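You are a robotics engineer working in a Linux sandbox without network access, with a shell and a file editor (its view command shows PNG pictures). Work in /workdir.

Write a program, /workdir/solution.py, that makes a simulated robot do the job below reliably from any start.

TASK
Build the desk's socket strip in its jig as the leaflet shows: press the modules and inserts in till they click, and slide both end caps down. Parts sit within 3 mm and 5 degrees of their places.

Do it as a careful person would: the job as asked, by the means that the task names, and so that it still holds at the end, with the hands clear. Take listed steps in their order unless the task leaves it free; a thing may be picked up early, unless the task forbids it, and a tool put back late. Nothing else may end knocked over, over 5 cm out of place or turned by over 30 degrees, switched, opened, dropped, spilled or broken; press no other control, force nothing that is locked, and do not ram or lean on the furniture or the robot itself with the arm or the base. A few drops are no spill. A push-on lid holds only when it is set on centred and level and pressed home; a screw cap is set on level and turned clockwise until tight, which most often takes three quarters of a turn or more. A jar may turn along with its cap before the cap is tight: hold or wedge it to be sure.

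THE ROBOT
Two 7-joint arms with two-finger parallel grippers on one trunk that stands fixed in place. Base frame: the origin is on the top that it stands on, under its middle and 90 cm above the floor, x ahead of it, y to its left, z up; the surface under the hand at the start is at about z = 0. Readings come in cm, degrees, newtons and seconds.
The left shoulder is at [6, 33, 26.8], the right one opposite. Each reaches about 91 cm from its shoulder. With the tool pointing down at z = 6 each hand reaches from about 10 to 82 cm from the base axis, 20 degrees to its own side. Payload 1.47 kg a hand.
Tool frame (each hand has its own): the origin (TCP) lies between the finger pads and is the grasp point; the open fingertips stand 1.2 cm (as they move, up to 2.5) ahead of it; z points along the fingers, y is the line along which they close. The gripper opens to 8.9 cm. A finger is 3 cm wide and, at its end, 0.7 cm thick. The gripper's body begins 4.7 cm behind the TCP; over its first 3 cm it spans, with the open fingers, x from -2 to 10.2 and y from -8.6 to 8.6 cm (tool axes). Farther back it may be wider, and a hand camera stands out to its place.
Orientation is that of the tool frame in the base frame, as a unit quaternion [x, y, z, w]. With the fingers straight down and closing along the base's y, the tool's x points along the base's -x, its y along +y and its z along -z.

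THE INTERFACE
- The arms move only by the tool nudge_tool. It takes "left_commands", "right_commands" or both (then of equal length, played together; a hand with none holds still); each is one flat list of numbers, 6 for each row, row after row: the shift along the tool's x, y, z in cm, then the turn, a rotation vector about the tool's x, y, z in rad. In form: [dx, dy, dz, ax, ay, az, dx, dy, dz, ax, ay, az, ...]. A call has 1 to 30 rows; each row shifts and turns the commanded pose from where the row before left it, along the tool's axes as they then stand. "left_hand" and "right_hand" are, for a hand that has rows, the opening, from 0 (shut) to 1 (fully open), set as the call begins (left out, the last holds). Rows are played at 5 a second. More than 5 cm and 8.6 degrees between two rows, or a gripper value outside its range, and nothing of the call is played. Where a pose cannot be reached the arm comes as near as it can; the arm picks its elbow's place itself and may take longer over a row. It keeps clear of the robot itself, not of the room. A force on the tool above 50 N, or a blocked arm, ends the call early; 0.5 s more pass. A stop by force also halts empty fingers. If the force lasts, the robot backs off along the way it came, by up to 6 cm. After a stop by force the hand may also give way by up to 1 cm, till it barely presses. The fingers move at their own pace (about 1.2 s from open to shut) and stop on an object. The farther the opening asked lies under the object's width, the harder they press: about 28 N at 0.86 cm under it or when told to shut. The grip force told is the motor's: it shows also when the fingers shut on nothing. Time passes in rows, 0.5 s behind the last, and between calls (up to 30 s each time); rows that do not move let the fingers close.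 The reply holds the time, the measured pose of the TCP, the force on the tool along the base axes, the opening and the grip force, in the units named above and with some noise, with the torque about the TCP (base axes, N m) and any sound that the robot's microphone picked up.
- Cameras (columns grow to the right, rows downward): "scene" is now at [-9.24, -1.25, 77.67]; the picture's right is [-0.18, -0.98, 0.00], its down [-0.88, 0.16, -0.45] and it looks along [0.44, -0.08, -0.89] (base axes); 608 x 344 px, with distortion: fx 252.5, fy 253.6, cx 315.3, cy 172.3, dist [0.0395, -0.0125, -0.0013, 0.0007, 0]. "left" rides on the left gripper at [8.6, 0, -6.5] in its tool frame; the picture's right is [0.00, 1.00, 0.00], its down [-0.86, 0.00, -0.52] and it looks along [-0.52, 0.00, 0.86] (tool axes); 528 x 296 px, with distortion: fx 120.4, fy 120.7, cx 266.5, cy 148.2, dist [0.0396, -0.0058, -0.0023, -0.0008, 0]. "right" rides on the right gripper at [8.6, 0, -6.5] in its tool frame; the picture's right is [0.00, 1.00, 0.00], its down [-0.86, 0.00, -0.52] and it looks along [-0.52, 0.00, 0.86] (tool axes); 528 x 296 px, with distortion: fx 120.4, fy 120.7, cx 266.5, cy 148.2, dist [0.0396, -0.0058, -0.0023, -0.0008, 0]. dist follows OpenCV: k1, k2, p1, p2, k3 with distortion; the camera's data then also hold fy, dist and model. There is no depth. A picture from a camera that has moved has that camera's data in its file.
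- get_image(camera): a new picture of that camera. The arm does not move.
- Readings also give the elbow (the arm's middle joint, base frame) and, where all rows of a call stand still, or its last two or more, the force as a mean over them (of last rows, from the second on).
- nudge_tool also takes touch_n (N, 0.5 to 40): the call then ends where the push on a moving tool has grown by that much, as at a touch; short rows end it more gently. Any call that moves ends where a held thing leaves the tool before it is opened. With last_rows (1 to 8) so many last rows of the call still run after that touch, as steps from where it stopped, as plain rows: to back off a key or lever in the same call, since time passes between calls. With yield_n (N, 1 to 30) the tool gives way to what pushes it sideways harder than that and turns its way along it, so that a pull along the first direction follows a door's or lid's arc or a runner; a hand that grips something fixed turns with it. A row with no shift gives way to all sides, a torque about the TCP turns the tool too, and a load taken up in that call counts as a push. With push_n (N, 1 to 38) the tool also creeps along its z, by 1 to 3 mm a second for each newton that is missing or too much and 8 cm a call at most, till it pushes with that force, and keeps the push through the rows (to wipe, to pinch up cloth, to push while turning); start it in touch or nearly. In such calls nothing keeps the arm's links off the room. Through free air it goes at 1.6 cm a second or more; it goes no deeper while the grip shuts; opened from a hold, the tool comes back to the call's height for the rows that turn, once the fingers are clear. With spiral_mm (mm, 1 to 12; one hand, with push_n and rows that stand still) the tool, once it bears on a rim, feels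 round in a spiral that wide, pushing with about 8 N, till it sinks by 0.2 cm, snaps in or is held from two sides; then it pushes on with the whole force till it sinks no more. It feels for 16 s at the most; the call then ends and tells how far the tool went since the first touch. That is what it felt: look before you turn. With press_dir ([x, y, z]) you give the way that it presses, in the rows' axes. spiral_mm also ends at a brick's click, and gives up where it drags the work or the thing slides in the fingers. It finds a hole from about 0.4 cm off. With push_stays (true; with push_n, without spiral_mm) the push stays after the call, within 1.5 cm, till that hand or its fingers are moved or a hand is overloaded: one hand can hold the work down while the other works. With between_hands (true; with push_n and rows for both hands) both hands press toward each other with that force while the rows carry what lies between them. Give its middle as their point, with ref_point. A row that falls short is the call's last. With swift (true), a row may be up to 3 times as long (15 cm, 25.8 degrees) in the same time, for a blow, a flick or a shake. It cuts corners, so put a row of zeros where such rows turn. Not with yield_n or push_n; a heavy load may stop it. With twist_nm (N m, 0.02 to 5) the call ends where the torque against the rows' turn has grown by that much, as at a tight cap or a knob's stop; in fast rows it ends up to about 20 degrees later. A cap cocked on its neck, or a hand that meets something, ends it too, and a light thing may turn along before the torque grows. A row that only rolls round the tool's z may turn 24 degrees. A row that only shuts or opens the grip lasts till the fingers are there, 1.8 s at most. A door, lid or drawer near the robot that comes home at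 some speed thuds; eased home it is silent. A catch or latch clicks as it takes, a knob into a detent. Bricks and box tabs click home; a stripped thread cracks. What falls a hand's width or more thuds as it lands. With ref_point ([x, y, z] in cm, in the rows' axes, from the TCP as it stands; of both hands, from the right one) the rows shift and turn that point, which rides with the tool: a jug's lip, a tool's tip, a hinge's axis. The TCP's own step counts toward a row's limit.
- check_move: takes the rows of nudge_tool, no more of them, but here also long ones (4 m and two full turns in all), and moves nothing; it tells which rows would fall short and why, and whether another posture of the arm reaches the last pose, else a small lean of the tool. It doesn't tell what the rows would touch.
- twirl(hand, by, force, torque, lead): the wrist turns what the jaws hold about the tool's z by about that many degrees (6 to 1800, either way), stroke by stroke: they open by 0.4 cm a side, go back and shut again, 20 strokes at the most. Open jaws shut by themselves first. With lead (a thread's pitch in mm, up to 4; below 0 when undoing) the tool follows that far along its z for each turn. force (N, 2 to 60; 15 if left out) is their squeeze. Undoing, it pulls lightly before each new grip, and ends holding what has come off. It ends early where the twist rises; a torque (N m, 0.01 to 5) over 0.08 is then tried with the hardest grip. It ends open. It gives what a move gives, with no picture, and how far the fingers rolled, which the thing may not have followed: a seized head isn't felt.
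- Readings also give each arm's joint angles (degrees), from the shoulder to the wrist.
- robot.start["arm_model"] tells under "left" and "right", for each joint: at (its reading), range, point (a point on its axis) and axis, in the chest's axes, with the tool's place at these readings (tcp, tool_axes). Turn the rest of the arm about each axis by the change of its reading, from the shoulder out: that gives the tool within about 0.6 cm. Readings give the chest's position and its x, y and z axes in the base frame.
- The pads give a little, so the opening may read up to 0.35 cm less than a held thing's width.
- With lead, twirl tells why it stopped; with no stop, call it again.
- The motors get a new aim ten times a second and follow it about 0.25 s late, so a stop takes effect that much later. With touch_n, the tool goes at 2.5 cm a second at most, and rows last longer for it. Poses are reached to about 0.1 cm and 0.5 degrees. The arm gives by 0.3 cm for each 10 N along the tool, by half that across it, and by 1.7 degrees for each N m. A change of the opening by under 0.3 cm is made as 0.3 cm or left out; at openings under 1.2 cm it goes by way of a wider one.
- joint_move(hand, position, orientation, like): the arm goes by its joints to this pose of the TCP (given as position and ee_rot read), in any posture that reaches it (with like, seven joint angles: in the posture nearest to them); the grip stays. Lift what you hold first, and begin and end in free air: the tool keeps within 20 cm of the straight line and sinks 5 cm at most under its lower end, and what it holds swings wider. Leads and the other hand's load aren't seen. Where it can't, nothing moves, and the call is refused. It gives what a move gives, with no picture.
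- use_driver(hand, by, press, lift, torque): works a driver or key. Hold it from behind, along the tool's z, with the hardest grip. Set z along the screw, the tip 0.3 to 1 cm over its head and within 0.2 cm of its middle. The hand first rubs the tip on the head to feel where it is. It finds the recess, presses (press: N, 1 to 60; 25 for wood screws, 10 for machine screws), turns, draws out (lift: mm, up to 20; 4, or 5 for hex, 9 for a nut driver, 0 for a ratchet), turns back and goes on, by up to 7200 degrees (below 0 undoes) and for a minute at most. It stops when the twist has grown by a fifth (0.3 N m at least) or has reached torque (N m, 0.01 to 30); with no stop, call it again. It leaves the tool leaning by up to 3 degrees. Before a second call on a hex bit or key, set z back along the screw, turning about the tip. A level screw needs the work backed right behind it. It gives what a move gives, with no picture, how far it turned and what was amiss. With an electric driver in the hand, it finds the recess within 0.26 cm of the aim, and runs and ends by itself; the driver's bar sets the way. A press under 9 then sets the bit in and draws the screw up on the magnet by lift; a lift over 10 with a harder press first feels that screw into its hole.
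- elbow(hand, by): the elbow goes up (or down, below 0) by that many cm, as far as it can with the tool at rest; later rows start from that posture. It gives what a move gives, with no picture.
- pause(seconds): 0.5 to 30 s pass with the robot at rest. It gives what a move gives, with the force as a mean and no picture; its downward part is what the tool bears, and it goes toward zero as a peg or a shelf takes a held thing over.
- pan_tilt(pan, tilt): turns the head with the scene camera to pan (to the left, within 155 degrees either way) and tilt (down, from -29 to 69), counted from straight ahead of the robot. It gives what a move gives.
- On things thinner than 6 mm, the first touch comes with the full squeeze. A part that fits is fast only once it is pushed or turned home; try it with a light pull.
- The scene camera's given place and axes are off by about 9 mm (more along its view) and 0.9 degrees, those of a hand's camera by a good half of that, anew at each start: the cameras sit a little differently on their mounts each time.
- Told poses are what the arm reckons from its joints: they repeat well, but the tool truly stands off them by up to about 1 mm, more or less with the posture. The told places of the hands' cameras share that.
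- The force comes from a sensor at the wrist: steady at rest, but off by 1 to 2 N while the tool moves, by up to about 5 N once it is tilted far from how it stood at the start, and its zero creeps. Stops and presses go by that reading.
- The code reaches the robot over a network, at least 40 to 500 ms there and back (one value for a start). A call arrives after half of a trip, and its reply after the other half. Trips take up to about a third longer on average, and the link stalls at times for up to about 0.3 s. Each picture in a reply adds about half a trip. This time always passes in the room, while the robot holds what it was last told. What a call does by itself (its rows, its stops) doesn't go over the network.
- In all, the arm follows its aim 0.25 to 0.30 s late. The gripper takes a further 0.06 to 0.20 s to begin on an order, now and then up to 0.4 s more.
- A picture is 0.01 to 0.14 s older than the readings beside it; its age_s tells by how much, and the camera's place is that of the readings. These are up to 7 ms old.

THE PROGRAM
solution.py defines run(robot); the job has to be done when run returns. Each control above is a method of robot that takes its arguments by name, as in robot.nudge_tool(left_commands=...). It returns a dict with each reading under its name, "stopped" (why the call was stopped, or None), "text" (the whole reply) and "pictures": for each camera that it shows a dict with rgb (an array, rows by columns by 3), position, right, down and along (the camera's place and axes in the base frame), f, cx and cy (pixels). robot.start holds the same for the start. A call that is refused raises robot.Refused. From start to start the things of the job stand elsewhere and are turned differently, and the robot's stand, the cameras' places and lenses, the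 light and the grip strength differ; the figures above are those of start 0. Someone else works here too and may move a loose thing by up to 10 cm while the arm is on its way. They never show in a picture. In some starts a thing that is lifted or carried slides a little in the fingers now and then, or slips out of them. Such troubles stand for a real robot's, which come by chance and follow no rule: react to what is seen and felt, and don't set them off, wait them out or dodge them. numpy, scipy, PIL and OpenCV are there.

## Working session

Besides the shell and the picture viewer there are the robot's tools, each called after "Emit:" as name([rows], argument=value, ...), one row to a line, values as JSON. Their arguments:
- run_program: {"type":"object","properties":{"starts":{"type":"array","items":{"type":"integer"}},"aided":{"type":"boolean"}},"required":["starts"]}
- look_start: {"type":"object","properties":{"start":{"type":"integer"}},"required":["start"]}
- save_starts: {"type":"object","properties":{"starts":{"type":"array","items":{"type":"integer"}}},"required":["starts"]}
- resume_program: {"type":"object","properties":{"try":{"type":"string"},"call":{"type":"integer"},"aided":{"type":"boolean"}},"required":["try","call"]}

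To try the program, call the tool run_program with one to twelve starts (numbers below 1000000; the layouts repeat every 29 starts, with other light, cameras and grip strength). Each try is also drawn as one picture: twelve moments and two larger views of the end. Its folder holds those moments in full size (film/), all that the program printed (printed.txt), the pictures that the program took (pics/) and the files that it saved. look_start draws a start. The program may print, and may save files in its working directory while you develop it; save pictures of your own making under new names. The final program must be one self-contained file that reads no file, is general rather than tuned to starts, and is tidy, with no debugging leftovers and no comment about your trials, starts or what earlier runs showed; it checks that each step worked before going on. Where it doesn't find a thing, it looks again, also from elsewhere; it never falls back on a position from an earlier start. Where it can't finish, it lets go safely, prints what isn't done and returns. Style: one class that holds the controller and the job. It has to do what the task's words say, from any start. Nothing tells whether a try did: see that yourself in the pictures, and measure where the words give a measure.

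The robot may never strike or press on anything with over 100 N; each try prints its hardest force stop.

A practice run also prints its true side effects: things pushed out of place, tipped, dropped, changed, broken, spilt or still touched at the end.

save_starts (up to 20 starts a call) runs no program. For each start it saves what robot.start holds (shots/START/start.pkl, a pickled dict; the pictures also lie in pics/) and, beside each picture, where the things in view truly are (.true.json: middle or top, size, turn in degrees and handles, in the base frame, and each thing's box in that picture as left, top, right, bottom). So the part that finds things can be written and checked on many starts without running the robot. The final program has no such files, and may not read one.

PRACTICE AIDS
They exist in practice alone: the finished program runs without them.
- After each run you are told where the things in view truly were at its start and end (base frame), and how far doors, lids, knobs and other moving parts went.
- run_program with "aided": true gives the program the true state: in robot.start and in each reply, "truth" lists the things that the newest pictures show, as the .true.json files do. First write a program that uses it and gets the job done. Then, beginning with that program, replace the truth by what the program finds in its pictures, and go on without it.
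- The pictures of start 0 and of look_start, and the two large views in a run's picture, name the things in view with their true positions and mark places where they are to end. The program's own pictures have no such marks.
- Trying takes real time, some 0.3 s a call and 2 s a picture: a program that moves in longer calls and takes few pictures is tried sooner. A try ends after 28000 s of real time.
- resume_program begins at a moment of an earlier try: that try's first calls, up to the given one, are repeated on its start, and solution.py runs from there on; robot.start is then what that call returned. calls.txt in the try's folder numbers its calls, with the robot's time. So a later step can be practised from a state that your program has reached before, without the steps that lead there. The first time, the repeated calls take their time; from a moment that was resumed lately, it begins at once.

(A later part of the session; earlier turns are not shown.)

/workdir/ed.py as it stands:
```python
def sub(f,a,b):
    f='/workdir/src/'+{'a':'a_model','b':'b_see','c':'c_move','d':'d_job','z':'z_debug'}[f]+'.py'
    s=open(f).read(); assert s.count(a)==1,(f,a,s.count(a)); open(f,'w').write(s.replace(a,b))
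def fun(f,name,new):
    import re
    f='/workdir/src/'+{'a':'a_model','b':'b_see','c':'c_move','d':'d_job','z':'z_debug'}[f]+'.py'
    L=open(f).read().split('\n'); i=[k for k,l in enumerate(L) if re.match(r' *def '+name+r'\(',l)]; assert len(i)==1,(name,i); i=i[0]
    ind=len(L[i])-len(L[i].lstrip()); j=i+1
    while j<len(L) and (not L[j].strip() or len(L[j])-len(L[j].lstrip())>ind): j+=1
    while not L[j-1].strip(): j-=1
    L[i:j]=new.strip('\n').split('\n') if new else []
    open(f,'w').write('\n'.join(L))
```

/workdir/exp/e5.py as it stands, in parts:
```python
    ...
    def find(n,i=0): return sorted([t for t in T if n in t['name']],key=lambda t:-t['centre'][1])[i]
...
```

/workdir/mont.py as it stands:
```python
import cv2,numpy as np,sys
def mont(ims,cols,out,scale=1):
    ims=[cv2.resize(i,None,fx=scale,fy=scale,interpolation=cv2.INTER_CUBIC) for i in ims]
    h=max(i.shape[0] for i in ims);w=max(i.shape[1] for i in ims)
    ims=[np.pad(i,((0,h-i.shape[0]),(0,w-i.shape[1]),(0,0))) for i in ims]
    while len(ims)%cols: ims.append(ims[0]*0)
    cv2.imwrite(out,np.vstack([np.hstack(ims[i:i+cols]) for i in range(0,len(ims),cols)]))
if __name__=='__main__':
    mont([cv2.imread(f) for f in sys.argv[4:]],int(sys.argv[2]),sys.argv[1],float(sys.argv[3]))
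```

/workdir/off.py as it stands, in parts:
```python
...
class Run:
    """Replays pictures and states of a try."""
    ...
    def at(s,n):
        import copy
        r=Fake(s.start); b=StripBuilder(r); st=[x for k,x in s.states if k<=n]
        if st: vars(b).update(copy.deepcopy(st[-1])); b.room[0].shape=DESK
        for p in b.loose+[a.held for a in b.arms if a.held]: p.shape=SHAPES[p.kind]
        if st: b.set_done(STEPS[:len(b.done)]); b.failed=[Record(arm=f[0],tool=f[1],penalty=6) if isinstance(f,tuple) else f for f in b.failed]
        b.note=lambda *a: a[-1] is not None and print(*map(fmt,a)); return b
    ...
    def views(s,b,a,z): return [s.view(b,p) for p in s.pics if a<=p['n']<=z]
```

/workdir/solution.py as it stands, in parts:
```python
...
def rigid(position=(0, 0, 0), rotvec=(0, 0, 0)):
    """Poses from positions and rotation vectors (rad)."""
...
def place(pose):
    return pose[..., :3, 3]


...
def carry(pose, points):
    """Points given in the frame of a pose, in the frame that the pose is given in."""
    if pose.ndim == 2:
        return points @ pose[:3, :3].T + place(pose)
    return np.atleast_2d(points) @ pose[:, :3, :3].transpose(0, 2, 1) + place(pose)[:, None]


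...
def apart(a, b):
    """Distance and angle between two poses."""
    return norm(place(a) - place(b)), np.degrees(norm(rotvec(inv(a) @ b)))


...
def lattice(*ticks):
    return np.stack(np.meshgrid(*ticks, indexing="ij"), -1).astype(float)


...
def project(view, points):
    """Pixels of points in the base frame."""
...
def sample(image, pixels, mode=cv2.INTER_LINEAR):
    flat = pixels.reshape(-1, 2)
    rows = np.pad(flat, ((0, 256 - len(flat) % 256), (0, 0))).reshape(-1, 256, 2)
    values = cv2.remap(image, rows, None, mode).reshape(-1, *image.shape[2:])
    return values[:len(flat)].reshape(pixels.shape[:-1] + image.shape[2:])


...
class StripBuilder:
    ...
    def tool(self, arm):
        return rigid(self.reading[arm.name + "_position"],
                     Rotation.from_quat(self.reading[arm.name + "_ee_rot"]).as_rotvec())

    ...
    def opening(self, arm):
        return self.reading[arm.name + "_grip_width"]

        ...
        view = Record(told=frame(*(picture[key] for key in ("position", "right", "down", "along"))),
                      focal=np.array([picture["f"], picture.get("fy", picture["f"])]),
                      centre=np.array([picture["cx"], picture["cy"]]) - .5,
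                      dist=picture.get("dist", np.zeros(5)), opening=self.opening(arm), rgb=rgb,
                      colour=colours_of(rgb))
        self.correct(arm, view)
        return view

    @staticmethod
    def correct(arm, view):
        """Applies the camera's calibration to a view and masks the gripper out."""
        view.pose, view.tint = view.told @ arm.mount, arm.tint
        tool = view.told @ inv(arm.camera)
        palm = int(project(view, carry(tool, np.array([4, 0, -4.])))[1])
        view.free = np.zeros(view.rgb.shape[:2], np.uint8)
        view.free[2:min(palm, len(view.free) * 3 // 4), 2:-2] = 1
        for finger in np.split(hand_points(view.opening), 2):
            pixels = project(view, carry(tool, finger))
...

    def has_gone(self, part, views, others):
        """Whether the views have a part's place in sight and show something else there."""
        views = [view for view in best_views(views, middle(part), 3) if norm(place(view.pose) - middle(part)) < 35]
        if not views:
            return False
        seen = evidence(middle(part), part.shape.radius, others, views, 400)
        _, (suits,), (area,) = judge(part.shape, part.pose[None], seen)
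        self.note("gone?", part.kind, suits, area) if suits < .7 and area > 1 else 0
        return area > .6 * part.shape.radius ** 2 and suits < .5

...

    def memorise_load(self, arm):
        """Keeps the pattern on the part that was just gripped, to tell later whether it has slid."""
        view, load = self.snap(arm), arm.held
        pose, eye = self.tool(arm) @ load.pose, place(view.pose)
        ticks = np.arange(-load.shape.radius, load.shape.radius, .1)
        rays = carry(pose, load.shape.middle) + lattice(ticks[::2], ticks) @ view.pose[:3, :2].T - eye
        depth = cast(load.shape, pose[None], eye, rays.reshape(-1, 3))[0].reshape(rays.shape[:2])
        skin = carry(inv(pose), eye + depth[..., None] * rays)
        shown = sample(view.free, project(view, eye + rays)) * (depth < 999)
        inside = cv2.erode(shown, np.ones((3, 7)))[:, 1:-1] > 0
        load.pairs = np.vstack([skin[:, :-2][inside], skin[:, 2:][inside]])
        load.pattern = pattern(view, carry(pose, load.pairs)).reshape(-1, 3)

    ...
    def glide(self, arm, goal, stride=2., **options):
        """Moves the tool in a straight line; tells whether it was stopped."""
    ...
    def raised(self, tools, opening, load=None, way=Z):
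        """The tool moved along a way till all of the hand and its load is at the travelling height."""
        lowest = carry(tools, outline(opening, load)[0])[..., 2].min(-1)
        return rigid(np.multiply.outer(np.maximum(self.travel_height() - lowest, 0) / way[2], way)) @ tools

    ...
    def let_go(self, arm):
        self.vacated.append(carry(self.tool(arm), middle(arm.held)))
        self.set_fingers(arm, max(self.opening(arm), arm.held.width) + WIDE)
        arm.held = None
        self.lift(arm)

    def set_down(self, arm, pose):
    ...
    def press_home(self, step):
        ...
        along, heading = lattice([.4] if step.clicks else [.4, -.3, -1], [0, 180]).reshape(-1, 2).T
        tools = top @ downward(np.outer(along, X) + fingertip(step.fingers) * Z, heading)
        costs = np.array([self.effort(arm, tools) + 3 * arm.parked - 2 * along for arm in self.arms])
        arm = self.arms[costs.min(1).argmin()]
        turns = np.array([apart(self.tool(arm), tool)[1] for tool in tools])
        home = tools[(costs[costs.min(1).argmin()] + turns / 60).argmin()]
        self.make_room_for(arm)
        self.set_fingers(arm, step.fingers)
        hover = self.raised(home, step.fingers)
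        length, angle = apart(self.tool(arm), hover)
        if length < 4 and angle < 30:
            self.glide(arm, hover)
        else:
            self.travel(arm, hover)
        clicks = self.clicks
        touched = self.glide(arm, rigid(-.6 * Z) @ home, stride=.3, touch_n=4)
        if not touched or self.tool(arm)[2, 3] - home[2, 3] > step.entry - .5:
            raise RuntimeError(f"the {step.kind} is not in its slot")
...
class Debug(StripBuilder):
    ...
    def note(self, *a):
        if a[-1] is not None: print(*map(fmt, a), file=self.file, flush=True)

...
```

```bash
cd /workdir && python3 - <<'E'
import glob,re,numpy as np,collections
D=collections.defaultdict(list)
for f in glob.glob('runs/01[2-7]*/log.txt'):
    for l in open(f):
        if l.startswith('====='): k=l[6:l.find(' call')]
        if l.startswith('entered'): e=float(l.split()[1]); D[k].append([e,np.nan])
        if l.startswith('pressed 7') and D[k]: D[k][-1][1]=float(l.split()[2])
for k,v in D.items():
    v=np.array(v); print(k,len(v),np.percentile(v[:,0],[0,5,10,25,50,75,100]).round(2),'proud',np.nanpercentile(v[:,1],[0,25,50,75,95,100]).round(2))
E
k=$(grep -n "found no way" runs/017_start253/log.txt | head -1 | cut -d: -f1); sed -n "$((k-10)),$((k+50))p" runs/017_start253/log.txt | grep -v -E " pic " | cut -c1-150
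```

```text
switch module 50 [1.13 1.21 1.25 1.36 1.51 1.6  2.11] proud [1.   1.25 1.3  1.34 1.39 1.41]
fuse module 51 [0.38 0.84 1.05 1.33 1.56 1.65 2.26] proud [0.94 1.27 1.31 1.35 1.4  1.43]
white mains module 107 [-4.3  -3.61  0.81  0.96  1.16  1.77  2.35] proud [0.86 1.29 1.32 1.36 1.41 2.4 ]
red mains module 49 [0.82 0.87 0.92 1.   1.15 1.79 2.17] proud [0.94 1.29 1.31 1.34 1.39 1.42]
charging module 49 [0.7  0.78 0.91 1.32 1.51 1.98 2.39] proud [0.64 1.08 1.25 1.29 1.35 1.45]
network module 48 [0.9  1.16 1.25 1.52 1.62 1.91 2.25] proud [0.83 1.17 1.24 1.28 1.33 1.35]
network insert 95 [0.71 0.84 0.89 0.92 1.   1.12 1.33] proud [-0.04  0.05  0.08  0.1   0.14  0.22]
end cap 93 [1.26 2.05 2.27 2.55 2.69 2.97 3.55] proud [-0.11 -0.06 -0.04  0.    0.05  0.14]
approach 1 0.81 [-0.02  0.    0.  ] 0.00 end cap [ 17.35 -25.46   1.91] yaw -165.4 lean 99 g/a 3.7 su 0.96 sh 0.74
  .1265 t2071.2 nudge l [15.71, -24.87, 10.95] F[1.9, -0.9, -0.6] w5.15/0.0 {'left_hand': 0.58}  
  .1266 t2074.9 nudge l [16.84, -24.6, 3.69] F[1.4, -0.8, -1.0] w5.15/0.0 {'touch_n': 4}  
  .1267 t2076.4 nudge l [16.94, -24.59, 3.25] F[1.5, -0.9, -0.7] w5.15/0.0 {'touch_n': 4}  
  .1268 t2078.2 nudge l [16.93, -24.59, 3.25] F[1.5, -0.7, -0.6] w4.61/27.5 {'left_hand': 0.0}  
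  .1270 t2082.5 nudge l [16.92, -24.56, 11.28] F[1.7, -0.7, -1.2] w4.61/27.9 {'touch_n': 18}  
refused [30.   12.   22.93] 40.54 55.60
refused [30.   12.   35.93] 45.99 55.60
SETBACK the arm found no way
  .1271 t2084.2 nudge l [16.91, -24.57, 11.26] F[1.7, -0.7, -1.2] w4.61/27.8 {'left_hand': 0.0}  
  .1272 t2086.0 nudge l [16.93, -24.56, 13.97] F[1.6, -0.8, -1.1] w4.61/27.2 {'touch_n': 18}  
refused [30.8   9.61 38.  ] 44.01 36.01
  .1273 t2087.8 joint l [18.25, -20.76, 17.94] F[1.9, -0.8, -1.2] w4.61/27.3   
refused [30.8   9.61 38.  ] 38.50 35.95
refused [26.69  2.77 38.  ] 32.05 0.00
refused [26.69  2.77 38.  ] 32.05 0.00
refused [26.69  2.77 38.  ] 32.05 0.00
SETBACK the arm found no way
  .1274 t2089.5 nudge l [18.25, -20.81, 17.95] F[1.7, -0.9, -1.1] w4.61/27.6 {'left_hand': 0.0}  
refused [30. 12. 38.] 40.21 36.01
refused [26.68  2.73 38.  ] 32.05 0.00
refused [26.68  2.73 38.  ] 32.05 0.00
refused [26.68  2.73 38.  ] 32.05 0.00
refused [26.68  2.73 38.  ] 32.05 0.00
SETBACK the arm found no way
  .1275 t2091.9 nudge l [18.25, -20.81, 17.95] F[1.7, -0.9, -1.1] w4.61/27.5 {'left_hand': 0.0}  
refused [30.   12.   26.73] 35.94 55.53
refused [30. 12. 38.] 40.21 55.53
refused [26.68  2.73 38.  ] 32.05 0.00
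refused [26.68  2.73 38.  ] 32.05 0.00
refused [26.68  2.73 38.  ] 32.05 0.00
refused [26.68  2.73 38.  ] 32.05 0.00
SETBACK the arm found no way
  .1276 t2094.4 nudge l [18.25, -20.81, 17.95] F[1.7, -0.9, -1.1] w4.61/27.8 {'left_hand': 0.0}  
  .1277 t2098.4 joint l [36.73, 13.19, 14.72] F[0.6, -0.6, 1.5] w4.61/27.5   
  .1278 t2103.1 nudge l [36.73, 13.23, 4.8] F[0.3, -0.3, 1.6] w4.61/26.9 {'touch_n': 5}  
  .1279 t2106.3 nudge l [36.73, 13.2, 4.09] F[0.2, -0.3, 2.5] w4.61/27.4 {'touch_n': 2.5} stopped in row 12 (left hand): the force on the tool changed
  .1280 t2107.6 nudge l [36.73, 13.2, 4.08] F[0.4, -0.5, 2.0] w6.0/0.1 {'left_hand': 0.68}  
  .1281 t2109.5 nudge l [36.73, 13.19, 14.3] F[0.3, -0.5, 1.9] w6.0/0.0   
===== end cap call 1281 cpu 119.26 missing {'end cap': 1}
study [36.42 14.04  2.7 ]
  .1282 t2111.3 nudge l [36.74, 13.18, 14.28] F[0.1, -0.4, 1.9] w8.88/0.0 {'left_hand': 1.0}  
  .1283 t2113.4 joint l [30.01, 12.03, 17.23] F[1.5, -1.5, 0.3] w8.88/0.1   
  .1284 t2114.5 joint l [32.23, 13.76, 13.2] F[1.3, -1.1, 0.8] w8.88/0.0   
  .1286 t2116.9 joint l [37.32, 16.21, 13.25] F[1.3, -1.4, 0.6] w8.88/0.0   
  .1288 t2119.5 joint l [38.81, 13.86, 13.18] F[1.8, -1.3, 0.7] w8.88/0.1   
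  .1290 t2122.0 joint l [36.92, 11.68, 13.23] F[1.6, -1.4, 0.8] w8.88/0.1   
  .1292 t2124.7 joint l [34.36, 12.83, 13.25] F[1.5, -1.3, 0.6] w8.88/0.2   
[36.43 14.06  2.9 ] -0.13 1.84 end cap [36.35 14.3   2.33] yaw 20.1 lean 91 g/a 3.9 su 0.95 sh 0.80
part end cap [36.35 14.3   2.33] yaw 20.1 lean 91 g/a 3.9 su 0.95 sh 0.80
move end cap [36.35 14.3   2.33] yaw 20.1 lean 91 g/a 3.9 su 0.95 sh 0.80 left axis 1 cost 3.3/0.0 tip [ 0.31 -0.   -1.25] z [ 0.91 -0.   -0.42] to [3
  .1294 t2127.4 nudge l [34.38, 12.82, 13.24] F[1.5, -1.4, 0.5] w6.48/0.0 {'left_hand': 0.73}  
  .1295 t2131.3 joint l [26.34, 10.74, 11.89] F[2.1, -0.7, 1.1] w6.48/0.0   
```

```bash
cd /workdir && grep -c "^entered -" runs/01[2-7]*/log.txt | grep -v ":0"; python3 - <<'E'
from ed import *
fun('c','lift','''
    def lift(self, arm, extra=0):
        goal = rigid(extra * Z) @ self.raised(self.tool(arm), self.opening(arm), arm.held)
        if apart(self.tool(arm), goal)[0] > .3:
            self.glide(arm, goal, **({"touch_n": 18} if arm.held else {}))
''')
sub('d','''        arm.held = None
        self.lift(arm)
''','''        arm.held = None
        self.lift(arm, extra=1.3)
''')
sub('d','''        hover = self.raised(home, step.fingers)
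''','''        hover = rigid(.8 * Z) @ self.raised(home, step.fingers)
''')
E
cat > final.sh <<'E'
cd /workdir; cat src/[a-d]_*.py | grep -v -E '^ +self\.note\(' > solution.py; python3 -c "import solution"; wc -l solution.py; rm -rf __pycache__
E
bash final.sh; python3 - <<'E'
import ast,re
s=open('/workdir/solution.py').read(); t=ast.parse(s)
names=[n.name for n in ast.walk(t) if isinstance(n,ast.FunctionDef)]+[x.id for n in t.body if isinstance(n,ast.Assign) for x in ast.walk(n) if isinstance(x,ast.Name) and isinstance(x.ctx,ast.Store)]+[a.asname or a.name for n in t.body if isinstance(n,(ast.Import,ast.ImportFrom)) for a in n.names]
print('unused',[n for n in names if len(re.findall(r'\b'+n+r'\b',s))<2])
for f in ast.walk(t):
    if isinstance(f,ast.FunctionDef):
        st={x.id for x in ast.walk(f) if isinstance(x,ast.Name) and isinstance(x.ctx,ast.Store)}|{a.arg for a in f.args.args}; ld={x.id for x in ast.walk(f) if isinstance(x,ast.Name) and isinstance(x.ctx,ast.Load)}
        if st-ld-{'_'}: print(f.name,st-ld)
print(max(map(len,s.split('\n'))), re.findall(r'note|truth|pickle|open\(',s))
E
sed -n '/^class StripBuilder/,+4p' solution.py; grep -n -B4 "^class StripBuilder" solution.py
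```

```text
runs/013_start137/log.txt:7
1585 solution.py
unused ['run', '__init__']
has_gone {'self', '_'}
116 []
class StripBuilder:
    """The controller and the job."""

    def __init__(self, robot):
        self.robot = robot
585-    order = np.argsort([norm(place(view.pose) - point) + 12 * n for view, n in zip(views, hidden)])
586-    return [views[k] for k in order if hidden[k] < 3][:count]
587-
588-
589:class StripBuilder:
```

```bash
cd /workdir && python3 - <<'E'
from ed import *
sub('b','''    def has_gone(self, part, views, others):''','''    @staticmethod
    def has_gone(part, views, others):''')
sub('b','''        self.note("gone?", part.kind, suits, area) if suits < .7 and area > 1 else 0\n''','')
E
bash final.sh; cp solution.py good/v4_final.py; head -5 runs/017_start253/calls.txt | cut -c1-200
```

```text
1586 solution.py
1 0.9 s nudge_tool
2 2.0 s nudge_tool
3 5.8 s joint_move
4 10.2 s joint_move
5 10.4 s get_image
```

Emit:
run_program(starts=[1015,1017,1018,1020,1023,1028,1033,1035,1040,1041,1042,1043])

```text
start 1015: the program ran to its end; ended at 619 s after 435 calls; force stops 0; side effects: none; picture: runs/018_start1015/film.png
truly, at the start (base frame, cm): channel end cap middle [21.5, 23.2, 3.1], turned 90.0 degrees; channel end cap middle [38.8, -23.4, 3.1], turned -128.0 degrees; switch module middle [28.6, -14.7, 3.1], turned 165.0 degrees; fuse module middle [41.4, 5.7, 3.1], turned 7.0 degrees; white mains module middle [39.7, 14.5, 2.9], turned 127.0 degrees; white mains module middle [30.7, -1.0, 2.9], turned 63.0 degrees; red mains module middle [30.0, 16.8, 2.9], turned -132.0 degrees; charging module middle [42.0, -11.8, 2.9], turned 94.0 degrees; network module middle [22.1, -32.0, 2.7], turned -143.0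 degrees; network insert middle [23.3, 18.7, 2.0], turned -135.0 degrees; network insert middle [36.4, -3.1, 2.0], turned 179.0 degrees; socket strip leaflet middle [56.9, -4.8, 13.3], turned -90.0 degrees; green assembly board middle [28.5, 0.0, 1.1], turned -90.0 degrees; socket strip channel middle [21.5, 0.0, 2.6], turned -90.0 degrees; spray bottle trigger middle [64.9, 36.7, 22.5], turned to -0.0 degrees (shut 0.0, open 20.0)
truly, at the end (base frame, cm): channel end cap middle [21.5, 13.8, 3.1], turned 90.0 degrees; channel end cap middle [21.6, -13.8, 3.1], turned -90.0 degrees; switch module middle [21.6, 11.2, 3.5], turned -89.0 degrees; fuse module middle [21.6, 9.0, 3.5], turned 90.0 degrees; white mains module middle [21.6, 1.1, 3.3], turned 91.0 degrees; white mains module middle [21.6, 5.6, 3.3], turned 90.0 degrees; red mains module middle [21.6, -3.4, 3.3], turned -90.0 degrees; charging module middle [21.6, -6.7, 3.3], turned 90.0 degrees; network module middle [21.6, -10.1, 3.3], turned -90.0 degrees; network insert middle [21.6, -11.2, 5.1], turned 90.0 degrees; network insert middle [21.6, -9.0, 5.1], turned -90.0 degrees; sponge middle [38.0, 46.0, 1.6]
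truly, parts that move: spray bottle trigger turns from 0 (shut) to 20 (open) degrees: -0 at the start, -0 to -0 on the way, -0 at the end; left desk cable flap turns from 0 (shut) to 105 (open) degrees: -0 at the start, -0 to -0 on the way, -0 at the end
The socket strip is built.

start 1017: the program ran to its end; ended at 862 s after 482 calls; force stops 0; side effects: none; picture: runs/018_start1017/film.png
truly, at the start (base frame, cm): channel end cap middle [22.0, 24.7, 3.1], turned 21.0 degrees; channel end cap middle [16.2, -6.7, 1.3], turned -5.0 degrees; switch module middle [27.8, -13.5, 3.1], turned 64.0 degrees; fuse module middle [44.2, 16.9, 3.1], turned 0.0 degrees; white mains module middle [45.5, 26.9, 2.9], turned -113.0 degrees; white mains module middle [46.7, -3.5, 2.9], turned 74.0 degrees; red mains module middle [34.1, 26.8, 2.9], turned -143.0 degrees; charging module middle [38.7, 13.8, 2.9], turned 0.0 degrees; network module middle [38.3, -22.7, 2.9], turned 61.0 degrees; network insert middle [39.1, 8.5, 2.0], turned -156.0 degrees; network insert middle [38.4, -6.2, 2.0], turned 79.0 degrees; spray bottle trigger middle [73.7, 33.6, 22.5], turned to -0.0 degrees (shut 0.0, open 20.0); socket strip leaflet middle [61.6, 1.8, 13.3], turned -91.0 degrees; green assembly board middle [33.5, 5.0, 1.1], turned -90.0 degrees; socket strip channel middle [26.5, 5.0, 2.6], turned -90.0 degrees; sponge middle [43.0, 51.0, 1.6]
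truly, at the end (base frame, cm): channel end cap middle [26.5, 18.8, 3.1], turned 90.0 degrees; channel end cap middle [26.5, -8.8, 3.1], turned -90.0 degrees; switch module middle [26.5, 16.2, 3.5], turned 90.0 degrees; fuse module middle [26.5, 14.0, 3.5], turned -90.0 degrees; white mains module middle [26.5, 6.1, 3.3], turned 90.0 degrees; white mains module middle [26.5, 10.6, 3.3], turned 90.0 degrees; red mains module middle [26.5, 1.6, 3.3], turned 90.0 degrees; charging module middle [26.5, -1.7, 3.3], turned 90.0 degrees; network module middle [26.5, -5.1, 3.3], turned 90.0 degrees; network insert middle [26.5, -6.2, 5.1], turned -90.0 degrees; network insert middle [26.5, -4.0, 5.1], turned 90.0 degrees; sponge middle [43.0, 51.0, 1.6]
truly, parts that move: spray bottle trigger turns from 0 (shut) to 20 (open) degrees: -0 at the start, -0 to -0 on the way, -0 at the end; left desk cable flap turns from 0 (shut) to 105 (open) degrees: -0 at the start, -0 to -0 on the way, -0 at the end
The socket strip is built.

start 1018: the program ran to its end; ended at 950 s after 540 calls; force stops 0; side effects: none; picture: runs/018_start1018/film.png
truly, at the start (base frame, cm): channel end cap middle [50.5, 19.4, 1.4], turned -141.0 degrees; channel end cap middle [46.3, -33.2, 3.1], turned 68.0 degrees; switch module middle [34.9, -20.1, 3.1], turned -127.0 degrees; fuse module middle [31.9, 7.8, 3.1], turned 13.0 degrees; white mains module middle [46.4, 3.6, 2.9], turned -35.0 degrees; white mains module middle [43.0, -20.5, 2.9], turned -109.0 degrees; red mains module middle [46.0, 13.2, 2.9], turned -60.0 degrees; charging module middle [38.9, -1.6, 2.9], turned 178.0 degrees; network module middle [18.0, -26.7, 2.6], turned -8.0 degrees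; network insert middle [39.4, 3.5, 2.0], turned -149.0 degrees; network insert middle [34.3, -11.9, 2.0], turned -80.0 degrees; socket strip channel middle [26.5, -10.0, 2.6], turned -90.0 degrees; green assembly board middle [33.5, -10.0, 1.1], turned -90.0 degrees; spray bottle trigger middle [70.3, 26.1, 22.5], turned to -0.0 degrees (shut 0.0, open 20.0); sponge middle [43.0, 36.0, 1.6]; socket strip leaflet middle [62.2, -10.5, 13.3], turned -92.0 degrees
truly, at the end (base frame, cm): channel end cap middle [26.5, -23.8, 3.1], turned -90.0 degrees; channel end cap middle [26.5, 3.8, 3.1], turned 90.0 degrees; switch module middle [26.6, 1.3, 3.5], turned -90.0 degrees; fuse module middle [26.6, -1.0, 3.5], turned -90.0 degrees; white mains module middle [26.6, -4.3, 3.3], turned -90.0 degrees; white mains module middle [26.5, -8.8, 3.3], turned -90.0 degrees; red mains module middle [26.5, -13.3, 3.3], turned -90.0 degrees; charging module middle [26.5, -16.7, 3.3], turned 90.0 degrees; network module middle [26.5, -20.1, 3.3], turned 90.0 degrees; network insert middle [26.5, -21.2, 5.1], turned 90.0 degrees; network insert middle [26.5, -19.0, 5.1], turned -90.0 degrees
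truly, parts that move: spray bottle trigger turns from 0 (shut) to 20 (open) degrees: -0 at the start, -0 to -0 on the way, -0 at the end; left desk cable flap turns from 0 (shut) to 105 (open) degrees: -0 at the start, -0 to -0 on the way, -0 at the end
The socket strip is built.

start 1020: the program ran to its end; ended at 736 s after 470 calls; force stops 0; side effects: none; picture: runs/018_start1020/film.png
truly, at the start (base frame, cm): channel end cap middle [22.4, 18.1, 3.1], turned 151.0 degrees; channel end cap middle [37.6, -32.8, 2.8], turned 165.0 degrees; switch module middle [32.8, -17.4, 3.1], turned -83.0 degrees; fuse module middle [33.5, 4.8, 3.1], turned -80.0 degrees; white mains module middle [39.0, 24.5, 2.9], turned 107.0 degrees; white mains module middle [32.3, -10.3, 2.9], turned 74.0 degrees; red mains module middle [30.0, 15.2, 2.9], turned -132.0 degrees; charging module middle [29.1, 0.3, 2.9], turned 83.0 degrees; network module middle [18.5, -20.8, 2.9], turned 155.0 degrees; network insert middle [41.0, 3.2, 2.0], turned 58.0 degrees; network insert middle [45.6, -12.9, 0.8], turned -176.0 degrees; socket strip leaflet middle [57.0, -4.3, 13.3], turned -92.0 degrees; spray bottle trigger middle [70.4, 36.0, 22.5], turned to -0.0 degrees (shut 0.0, open 20.0); sponge middle [38.0, 46.0, 1.6]; spray bottle middle [67.5, 38.2, 13.5], turned 144.0 degrees; green assembly board middle [28.5, 0.0, 1.1], turned -90.0 degrees
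truly, at the end (base frame, cm): channel end cap middle [21.5, -13.8, 3.1], turned -90.0 degrees; white mains module middle [21.5, 1.1, 3.3], turned 90.0 degrees; white mains module middle [21.5, 5.6, 3.3], turned 90.0 degrees; red mains module middle [21.5, -3.4, 3.3], turned -89.0 degrees; charging module middle [21.5, -6.7, 3.3], turned 90.0 degrees; network module middle [21.5, -10.1, 3.3], turned 90.0 degrees; network insert middle [21.5, -9.0, 5.1], turned 90.0 degrees; network insert middle [21.5, -11.2, 5.1], turned -90.0 degrees; sponge middle [38.0, 46.0, 1.6]
truly, parts that move: spray bottle trigger turns from 0 (shut) to 20 (open) degrees: -0 at the start, -0 to -0 on the way, -0 at the end; left desk cable flap turns from 0 (shut) to 105 (open) degrees: -0 at the start, -0 to -0 on the way, -0 at the end
The socket strip is built.

start 1023: the program ran to its end; ended at 793 s after 429 calls; force stops 0; side effects: none; picture: runs/018_start1023/film.png
truly, at the start (base frame, cm): channel end cap middle [41.5, 25.3, 3.1], turned 103.0 degrees; channel end cap middle [31.0, -30.3, 3.1], turned -19.0 degrees; switch module middle [34.5, -22.0, 3.1], turned -90.0 degrees; fuse module middle [34.8, 3.8, 3.1], turned -16.0 degrees; white mains module middle [40.0, 10.5, 2.9], turned -90.0 degrees; white mains module middle [40.8, -12.8, 2.9], turned -166.0 degrees; red mains module middle [36.5, 19.0, 2.9], turned -90.0 degrees; charging module middle [33.0, -2.9, 2.9], turned 173.0 degrees; network module middle [18.1, -27.3, 2.6], turned 80.0 degrees; network insert middle [45.5, 7.7, 2.0], turned -92.0 degrees; network insert middle [47.2, -6.3, 2.0], turned 140.0 degrees; spray bottle trigger middle [67.5, 30.9, 22.5], turned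 to -0.0 degrees (shut 0.0, open 20.0); sponge middle [43.0, 41.0, 1.6]; spray bottle middle [67.8, 34.6, 13.5], turned 86.0 degrees; socket strip channel middle [26.5, -5.0, 2.6], turned -90.0 degrees; green assembly board middle [33.5, -5.0, 1.1], turned -90.0 degrees
truly, at the end (base frame, cm): channel end cap middle [26.6, 8.7, 3.1], turned 90.0 degrees; channel end cap middle [26.6, -18.9, 3.1], turned -90.0 degrees; switch module middle [26.6, 6.2, 3.5], turned -90.0 degrees; fuse module middle [26.6, 3.9, 3.5], turned -90.0 degrees; white mains module middle [26.6, 0.6, 3.3], turned -90.0 degrees; white mains module middle [26.6, -3.9, 3.3], turned 90.0 degrees; red mains module middle [26.6, -8.4, 3.3], turned -90.0 degrees; charging module middle [26.6, -11.8, 3.3], turned 90.0 degrees; network module middle [26.6, -15.2, 3.3], turned 91.0 degrees; network insert middle [26.6, -16.3, 5.1], turned -90.0 degrees; network insert middle [26.5, -14.1, 5.1], turned -89.0 degrees; sponge middle [43.0, 41.0, 1.6]
truly, parts that move: spray bottle trigger turns from 0 (shut) to 20 (open) degrees: -0 at the start, -0 to -0 on the way, -0 at the end; left desk cable flap turns from 0 (shut) to 105 (open) degrees: -0 at the start, -0 to -0 on the way, -0 at the end
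The socket strip is built.

start 1028: the program ran to its end; ended at 805 s after 494 calls; force stops 0; side effects: none; picture: runs/018_start1028/film.png
truly, at the start (base frame, cm): channel end cap middle [14.5, 25.5, 3.1], turned -71.0 degrees; channel end cap middle [19.9, -26.9, 3.1], turned -23.0 degrees; switch module middle [29.5, -17.0, 3.1], turned -90.0 degrees; fuse module middle [33.1, 5.9, 3.1], turned 172.0 degrees; white mains module middle [30.5, 14.0, 2.9], turned 51.0 degrees; white mains module middle [36.7, -5.4, 2.9], turned 39.0 degrees; red mains module middle [40.2, 18.0, 2.9], turned -35.0 degrees; charging module middle [42.0, 10.0, 2.9], turned -166.0 degrees; network module middle [27.6, -24.5, 2.9], turned 38.0 degrees; network insert middle [37.0, 6.3, 2.0], turned 70.0 degrees; network insert middle [35.1, -16.7, 2.0], turned 44.0 degrees; spray bottle trigger middle [70.2, 28.9, 22.5], turned to -0.0 degrees (shut 0.0, open 20.0); socket strip leaflet middle [57.5, 2.0, 13.3], turned -93.0 degrees; spray bottle middle [67.4, 31.2, 13.5], turned 141.0 degrees; green assembly board middle [28.5, 0.0, 1.1], turned -90.0 degrees; socket strip channel middle [21.5, 0.0, 2.6], turned -90.0 degrees
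truly, at the end (base frame, cm): channel end cap middle [21.6, 13.8, 3.1], turned 90.0 degrees; channel end cap middle [21.6, -13.8, 3.1], turned -90.0 degrees; switch module middle [21.6, 11.3, 3.5], turned 90.0 degrees; fuse module middle [21.6, 9.0, 3.5], turned -90.0 degrees; white mains module middle [21.6, 5.6, 3.3], turned 90.0 degrees; white mains module middle [21.6, 1.1, 3.3], turned 91.0 degrees; red mains module middle [21.6, -3.4, 3.3], turned -90.0 degrees; charging module middle [21.6, -6.7, 3.3], turned -89.0 degrees; network module middle [21.6, -10.1, 3.3], turned -90.0 degrees; network insert middle [21.6, -11.2, 5.1], turned 90.0 degrees; network insert middle [21.6, -9.0, 5.1], turned 90.0 degrees; sponge middle [38.0, 46.0, 1.6]
truly, parts that move: spray bottle trigger turns from 0 (shut) to 20 (open) degrees: -0 at the start, -0 to -0 on the way, -0 at the end; left desk cable flap turns from 0 (shut) to 105 (open) degrees: -0 at the start, -0 to -0 on the way, -0 at the end
The socket strip is built.

start 1033: the program ran to its end; ended at 673 s after 425 calls; force stops 0; side effects: none; picture: runs/018_start1033/film.png
truly, at the start (base frame, cm): channel end cap middle [25.0, 26.6, 3.1], turned 2.0 degrees; channel end cap middle [41.4, -24.2, 3.1], turned 124.0 degrees; switch module middle [37.9, -5.1, 3.1], turned 95.0 degrees; fuse module middle [43.8, 13.5, 3.1], turned -94.0 degrees; white mains module middle [42.8, 18.7, 2.9], turned 102.0 degrees; white mains module middle [40.9, 1.0, 2.9], turned -19.0 degrees; red mains module middle [35.9, 16.0, 2.9], turned 169.0 degrees; charging module middle [46.3, -8.6, 2.9], turned 173.0 degrees; network module middle [33.4, -16.9, 2.9], turned 86.0 degrees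; network insert middle [45.6, 8.6, 2.0], turned -134.0 degrees; network insert middle [40.0, -9.6, 2.0], turned -155.0 degrees; socket strip leaflet middle [61.3, -5.7, 13.3], turned -95.0 degrees; green assembly board middle [33.5, 5.0, 1.1], turned -90.0 degrees; socket strip channel middle [26.5, 5.0, 2.6], turned -90.0 degrees; left desk cable flap middle [79.0, -19.8, 0.1], turned to -0.0 degrees (shut 0.0, open 105.0); spray bottle trigger middle [69.6, 42.3, 22.5], turned to -0.0 degrees (shut 0.0, open 20.0)
truly, at the end (base frame, cm): channel end cap middle [26.4, 18.8, 3.1], turned 90.0 degrees; channel end cap middle [26.5, -8.8, 3.1], turned -90.0 degrees; switch module middle [26.5, 16.2, 3.5], turned 90.0 degrees; fuse module middle [26.5, 14.0, 3.5], turned -90.0 degrees; white mains module middle [26.5, 6.1, 3.3], turned 89.0 degrees; white mains module middle [26.5, 10.6, 3.3], turned -90.0 degrees; red mains module middle [26.5, 1.6, 3.3], turned 90.0 degrees; charging module middle [26.5, -1.8, 3.3], turned 90.0 degrees; network module middle [26.5, -5.1, 3.3], turned 90.0 degrees; network insert middle [26.5, -6.2, 5.1], turned 90.0 degrees; network insert middle [26.5, -4.0, 5.1], turned 90.0 degrees
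truly, parts that move: left desk cable flap turns from 0 (shut) to 105 (open) degrees: -0 at the start, -0 to -0 on the way, -0 at the end; spray bottle trigger turns from 0 (shut) to 20 (open) degrees: -0 at the start, -0 to -0 on the way, -0 at the end
The socket strip is built.

start 1035: the program ran to its end; ended at 769 s after 482 calls; force stops 0; side effects: none; picture: runs/018_start1035/film.png
truly, at the start (base frame, cm): channel end cap middle [19.1, 24.4, 3.1], turned 23.0 degrees; switch module middle [39.6, -0.5, 3.1], turned -28.0 degrees; fuse module middle [26.9, 24.6, 3.1], turned -110.0 degrees; white mains module middle [41.1, 13.1, 2.9], turned -81.0 degrees; white mains module middle [29.2, -10.7, 2.9], turned 176.0 degrees; red mains module middle [28.3, 17.4, 2.9], turned 92.0 degrees; charging module middle [29.8, 0.4, 2.9], turned -44.0 degrees; network module middle [28.3, -32.4, 2.6], turned 119.0 degrees; network insert middle [35.9, 22.5, 2.0], turned 156.0 degrees; network insert middle [34.4, -11.6, 2.0], turned -60.0 degrees; socket strip leaflet middle [57.7, -0.4, 13.3], turned -92.0 degrees; green assembly board middle [28.5, 0.0, 1.1], turned -90.0 degrees; spray bottle trigger middle [62.8, 36.0, 22.5], turned to -0.0 degrees (shut 0.0, open 20.0); socket strip channel middle [21.5, 0.0, 2.6], turned -90.0 degrees; spray bottle middle [63.4, 39.6, 13.5], turned 80.0 degrees; sponge middle [38.0, 46.0, 1.6]
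truly, at the end (base frame, cm): channel end cap middle [21.5, 13.8, 3.1], turned 90.0 degrees; channel end cap middle [21.4, -13.8, 3.1], turned -90.0 degrees; switch module middle [21.5, 11.2, 3.5], turned 90.0 degrees; fuse module middle [21.5, 9.0, 3.5], turned -90.0 degrees; white mains module middle [21.5, 1.1, 3.3], turned -90.0 degrees; white mains module middle [21.5, 5.6, 3.3], turned -91.0 degrees; red mains module middle [21.5, -3.4, 3.3], turned 91.0 degrees; charging module middle [21.5, -6.8, 3.3], turned -90.0 degrees; network module middle [21.5, -10.1, 3.3], turned -90.0 degrees; network insert middle [21.5, -11.2, 5.1], turned 89.0 degrees; network insert middle [21.5, -9.0, 5.1], turned -90.0 degrees; sponge middle [38.0, 46.0, 1.6]
truly, parts that move: spray bottle trigger turns from 0 (shut) to 20 (open) degrees: -0 at the start, -0 to -0 on the way, -0 at the end; left desk cable flap turns from 0 (shut) to 105 (open) degrees: -0 at the start, -0 to -0 on the way, -0 at the end
The socket strip is built.

start 1040: the program ran to its end; ended at 685 s after 447 calls; force stops 0; side effects: none; picture: runs/018_start1040/film.png
truly, at the start (base frame, cm): channel end cap middle [23.3, 25.3, 3.1], turned -32.0 degrees; channel end cap middle [34.4, -20.2, 3.1], turned 82.0 degrees; switch module middle [46.6, 2.0, 3.1], turned 88.0 degrees; fuse module middle [43.2, 11.8, 3.1], turned -157.0 degrees; white mains module middle [39.0, 19.0, 2.9], turned 100.0 degrees; white mains module middle [39.9, -5.1, 2.9], turned -130.0 degrees; red mains module middle [39.5, 25.8, 2.9], turned -176.0 degrees; charging module middle [41.5, -12.0, 2.9], turned -79.0 degrees; network module middle [45.8, -21.3, 2.9], turned -168.0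 degrees; network insert middle [44.9, 27.6, 2.0], turned 127.0 degrees; network insert middle [35.8, -11.0, 2.0], turned 28.0 degrees; spray bottle trigger middle [73.6, 38.2, 22.5], turned to -0.0 degrees (shut 0.0, open 20.0); socket strip leaflet middle [63.0, 4.5, 13.3], turned -94.0 degrees; sponge middle [43.0, 51.0, 1.6]; spray bottle middle [72.5, 41.7, 13.5], turned 106.0 degrees; green assembly board middle [33.5, 5.0, 1.1], turned -90.0 degrees
truly, at the end (base frame, cm): channel end cap middle [26.5, 18.8, 3.1], turned 90.0 degrees; channel end cap middle [26.5, -8.8, 3.1], turned -90.0 degrees; switch module middle [26.5, 16.3, 3.5], turned 90.0 degrees; fuse module middle [26.5, 14.0, 3.5], turned 90.0 degrees; white mains module middle [26.5, 10.6, 3.3], turned 90.0 degrees; white mains module middle [26.5, 6.1, 3.3], turned -90.0 degrees; red mains module middle [26.5, 1.6, 3.3], turned -90.0 degrees; charging module middle [26.5, -1.7, 3.3], turned -90.0 degrees; network module middle [26.5, -5.1, 3.3], turned 90.0 degrees; network insert middle [26.5, -6.2, 5.1], turned 90.0 degrees; network insert middle [26.5, -4.0, 5.1], turned 90.0 degrees; sponge middle [43.0, 51.0, 1.6]
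truly, parts that move: spray bottle trigger turns from 0 (shut) to 20 (open) degrees: -0 at the start, -0 to -0 on the way, -0 at the end; left desk cable flap turns from 0 (shut) to 105 (open) degrees: -0 at the start, -0 to -0 on the way, -0 at the end
The socket strip is built.

start 1041: the program ran to its end; ended at 620 s after 396 calls; force stops 0; side effects: none; picture: runs/018_start1041/film.png
truly, at the start (base frame, cm): channel end cap middle [26.1, 28.3, 3.1], turned -173.0 degrees; channel end cap middle [19.7, 3.2, 3.1], turned 1.0 degrees; switch module middle [37.5, -8.8, 3.1], turned 105.0 degrees; fuse module middle [42.2, 16.7, 3.1], turned -145.0 degrees; white mains module middle [36.7, 25.0, 2.9], turned -8.0 degrees; white mains module middle [41.6, -1.4, 2.9], turned -46.0 degrees; red mains module middle [32.3, 34.9, 2.9], turned -109.0 degrees; charging module middle [34.9, 6.1, 2.9], turned -132.0 degrees; network module middle [39.7, -19.8, 2.9], turned 44.0 degrees; network insert middle [46.7, 22.1, 2.0], turned 118.0 degrees; network insert middle [46.0, 4.4, 2.0], turned 133.0 degrees; green assembly board middle [33.5, 10.0, 1.1], turned -90.0 degrees; socket strip channel middle [26.5, 10.0, 2.6], turned -90.0 degrees; socket strip leaflet middle [61.8, 16.1, 13.3], turned -88.0 degrees; spray bottle trigger middle [72.1, 47.0, 22.5], turned to -0.0 degrees (shut 0.0, open 20.0); sponge middle [43.0, 56.0, 1.6]
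truly, at the end (base frame, cm): channel end cap middle [26.4, 23.7, 3.1], turned 90.0 degrees; channel end cap middle [26.6, -3.8, 3.1], turned -90.0 degrees; switch module middle [26.5, 21.2, 3.5], turned -90.0 degrees; fuse module middle [26.5, 19.0, 3.5], turned -90.0 degrees; white mains module middle [26.5, 15.6, 3.3], turned -90.0 degrees; white mains module middle [26.5, 11.1, 3.3], turned -89.0 degrees; red mains module middle [26.5, 6.6, 3.3], turned 91.0 degrees; charging module middle [26.5, 3.2, 3.3], turned -90.0 degrees; network module middle [26.5, -0.2, 3.3], turned 90.0 degrees; network insert middle [26.6, -1.3, 5.1], turned 90.0 degrees; network insert middle [26.5, 0.9, 5.1], turned -90.0 degrees; sponge middle [43.0, 56.0, 1.6]
truly, parts that move: spray bottle trigger turns from 0 (shut) to 20 (open) degrees: -0 at the start, -0 to -0 on the way, -0 at the end; left desk cable flap turns from 0 (shut) to 105 (open) degrees: -0 at the start, -0 to -0 on the way, -0 at the end
The socket strip is built.

start 1042: the program ran to its end; ended at 622 s after 401 calls; force stops 0; side effects: none; picture: runs/018_start1042/film.png
truly, at the start (base frame, cm): channel end cap middle [20.8, 23.4, 3.1], turned 155.0 degrees; channel end cap middle [43.9, -32.5, 3.1], turned -154.0 degrees; switch module middle [37.6, -21.5, 3.1], turned 10.0 degrees; fuse module middle [34.7, 0.3, 3.1], turned -32.0 degrees; white mains module middle [28.1, 15.4, 2.9], turned -20.0 degrees; white mains module middle [44.3, -10.8, 2.9], turned 21.0 degrees; red mains module middle [40.0, 12.0, 2.9], turned 90.0 degrees; charging module middle [45.0, 4.2, 2.9], turned -4.0 degrees; network module middle [24.2, -27.9, 2.9], turned 24.0 degrees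; network insert middle [35.0, 12.7, 2.0], turned 144.0 degrees; network insert middle [33.5, -23.8, 2.0], turned 65.0 degrees; spray bottle trigger middle [69.5, 32.1, 22.5], turned to -0.0 degrees (shut 0.0, open 20.0); sponge middle [43.0, 41.0, 1.6]; green assembly board middle [33.5, -5.0, 1.1], turned -90.0 degrees; socket strip leaflet middle [62.0, -8.5, 13.3], turned -97.0 degrees; socket strip channel middle [26.5, -5.0, 2.6], turned -90.0 degrees
truly, at the end (base frame, cm): channel end cap middle [26.5, 8.7, 3.1], turned 90.0 degrees; channel end cap middle [26.6, -18.9, 3.1], turned -90.0 degrees; switch module middle [26.6, 6.2, 3.5], turned -90.0 degrees; fuse module middle [26.6, 3.9, 3.5], turned -91.0 degrees; white mains module middle [26.6, 0.6, 3.3], turned -90.0 degrees; white mains module middle [26.6, -3.9, 3.3], turned -90.0 degrees; red mains module middle [26.6, -8.4, 3.3], turned 90.0 degrees; charging module middle [26.6, -11.8, 3.3], turned -90.0 degrees; network module middle [26.6, -15.2, 3.3], turned -90.0 degrees; network insert middle [26.6, -16.3, 5.1], turned 90.0 degrees; network insert middle [26.6, -14.1, 5.1], turned 90.0 degrees; sponge middle [43.0, 41.0, 1.6]
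truly, parts that move: spray bottle trigger turns from 0 (shut) to 20 (open) degrees: -0 at the start, -0 to -0 on the way, -0 at the end; left desk cable flap turns from 0 (shut) to 105 (open) degrees: -0 at the start, -0 to -0 on the way, -0 at the end
The socket strip is built.

start 1043: the program ran to its end; ended at 633 s after 390 calls; force stops 0; side effects: none; picture: runs/018_start1043/film.png
truly, at the start (base frame, cm): channel end cap middle [22.1, 27.5, 3.1], turned -145.0 degrees; channel end cap middle [16.2, -18.9, 3.1], turned -163.0 degrees; switch module middle [35.1, -12.8, 3.1], turned 118.0 degrees; fuse module middle [38.5, 9.5, 3.1], turned -162.0 degrees; white mains module middle [30.1, 15.4, 2.9], turned -135.0 degrees; white mains module middle [38.6, -6.4, 2.9], turned -83.0 degrees; red mains module middle [30.2, 24.4, 2.9], turned -74.0 degrees; charging module middle [41.8, 2.6, 2.9], turned -167.0 degrees; network module middle [24.1, -30.6, 2.9], turned 128.0 degrees; network insert middle [36.7, 17.2, 2.0], turned 63.0 degrees; network insert middle [34.5, -17.4, 2.0], turned 28.0 degrees; spray bottle trigger middle [64.6, 30.7, 22.5], turned to -0.0 degrees (shut 0.0, open 20.0); socket strip leaflet middle [57.5, 3.8, 13.3], turned -88.0 degrees; spray bottle middle [63.9, 34.3, 13.5], turned 101.0 degrees; green assembly board middle [28.5, 0.0, 1.1], turned -90.0 degrees; sponge middle [38.0, 46.0, 1.6]
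truly, at the end (base frame, cm): channel end cap middle [21.5, 13.8, 3.1], turned 90.0 degrees; channel end cap middle [21.6, -13.8, 3.1], turned -90.0 degrees; switch module middle [21.6, 11.2, 3.5], turned -90.0 degrees; fuse module middle [21.6, 9.0, 3.5], turned -90.0 degrees; white mains module middle [21.6, 5.6, 3.3], turned -90.0 degrees; white mains module middle [21.6, 1.1, 3.3], turned -90.0 degrees; red mains module middle [21.6, -3.4, 3.3], turned -91.0 degrees; charging module middle [21.6, -6.8, 3.3], turned -90.0 degrees; network module middle [21.6, -10.1, 3.3], turned -89.0 degrees; network insert middle [21.6, -11.2, 5.1], turned 91.0 degrees; network insert middle [21.5, -9.0, 5.1], turned 91.0 degrees; sponge middle [38.0, 46.0, 1.6]
truly, parts that move: spray bottle trigger turns from 0 (shut) to 20 (open) degrees: -0 at the start, -0 to -0 on the way, -0 at the end; left desk cable flap turns from 0 (shut) to 105 (open) degrees: -0 at the start, -0 to -0 on the way, -0 at the end
The socket strip is built.
```

```bash
cd /workdir && python3 - <<'E'
import glob,cv2,numpy as np
f=sorted(glob.glob('runs/018_start1020/pics/*.png'))[-2:]; print(f)
film=cv2.imread('runs/018_start1020/film.png')[615:985]
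a=[cv2.resize(cv2.imread(x),(640,359),interpolation=cv2.INTER_CUBIC) for x in f]
cv2.imwrite('/tmp/o.png',np.vstack([film,np.hstack(a)]))
E
```

```text
['runs/018_start1020/pics/517_right.png', 'runs/018_start1020/pics/519_right.png']
```

View /tmp/o.png

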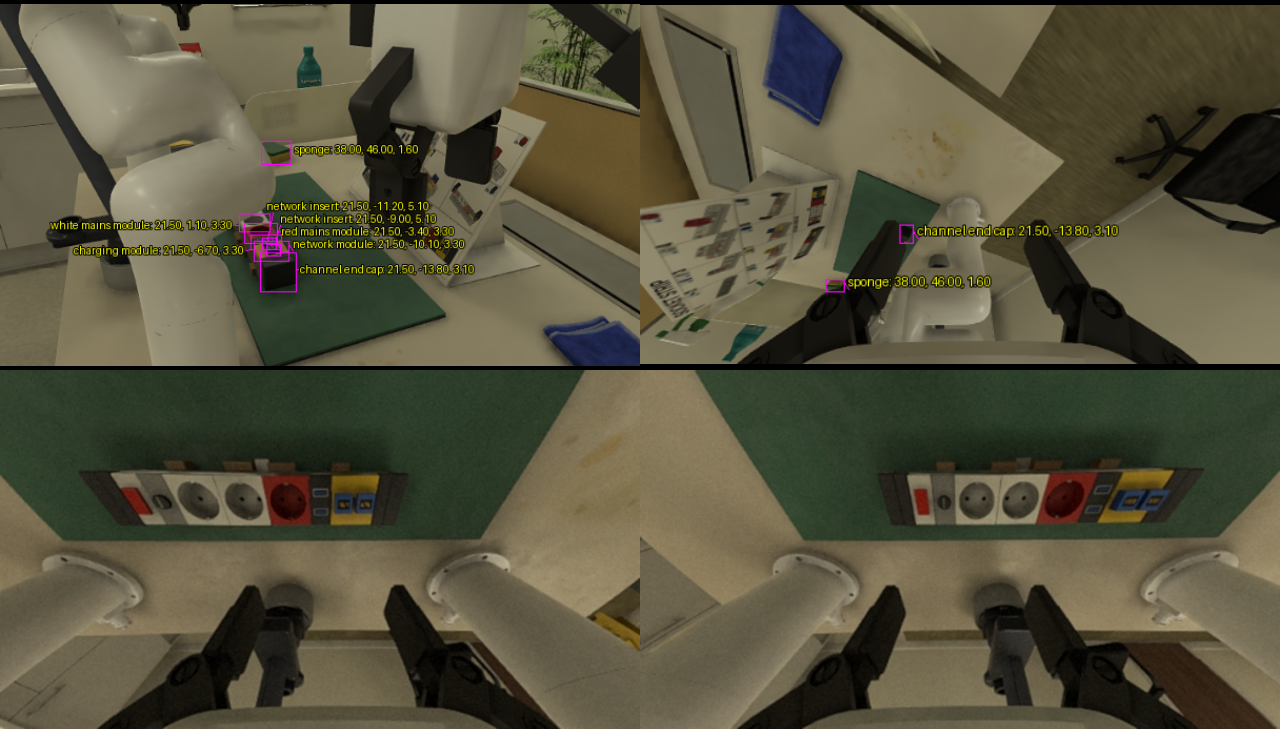

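```bash
cd /workdir && cmp solution.py good/v4_final.py && cat > t26.py <<'E'
from off import *
# finished strips rectified from above; yaw signs (switch, fuse, white, white, red, charging, network, ins, ins) from the told end states
RUNS={'016_start216':'+ - + + - - + + +','016_start207':'+ - + + + + - - -','016_start225':'- - - - - + - - -','016_start212':'- + + + + - + + +','016_start214':'+ - + - - + + - +'}
ims=[]
for name,signs in RUNS.items():
    R=Run(name); n=R.pics[-1]['n']; b=R.at(n); V=R.views(b,n-3,n)
    pts=carry(b.strip.pose,lattice(np.arange(-16,16,.02),np.arange(3,-3,-.02),[1.])[:,:,0].transpose(1,0,2))
    d=np.array([norm(pts-place(v.pose),axis=-1) for v in V]).argmin(0)
    im=sum(sample(v.rgb,project(v,pts),cv2.INTER_CUBIC)*(d==k)[...,None] for k,v in enumerate(V))
    im=np.clip(np.sqrt(np.clip(im,0,None)/np.percentile(im,98))*245,0,255).astype(np.uint8)[:,:,::-1].copy(); cv2.putText(im,signs,(5,20),0,.7,(0,0,255),2); ims.append(im)
cv2.imwrite('/tmp/o.png',np.vstack(ims))
# close views of each held part
R=Run('016_start216'); o=[]
for p in R.pics:
    if 'memorise_load' in p['tag']:
        im=np.array(p['rgb'])[90:250,186:346,::-1].astype(float); o.append(cv2.resize(np.clip(np.sqrt(im/200)*255,0,255).astype(np.uint8),(400,400),interpolation=cv2.INTER_CUBIC))
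o=(o+[o[0]*0]*12)[:12]; cv2.imwrite('/tmp/o2.png',np.vstack([np.hstack(o[i:i+4]) for i in (0,4,8)]))
E
python3 t26.py
```

```text
(no output)
```

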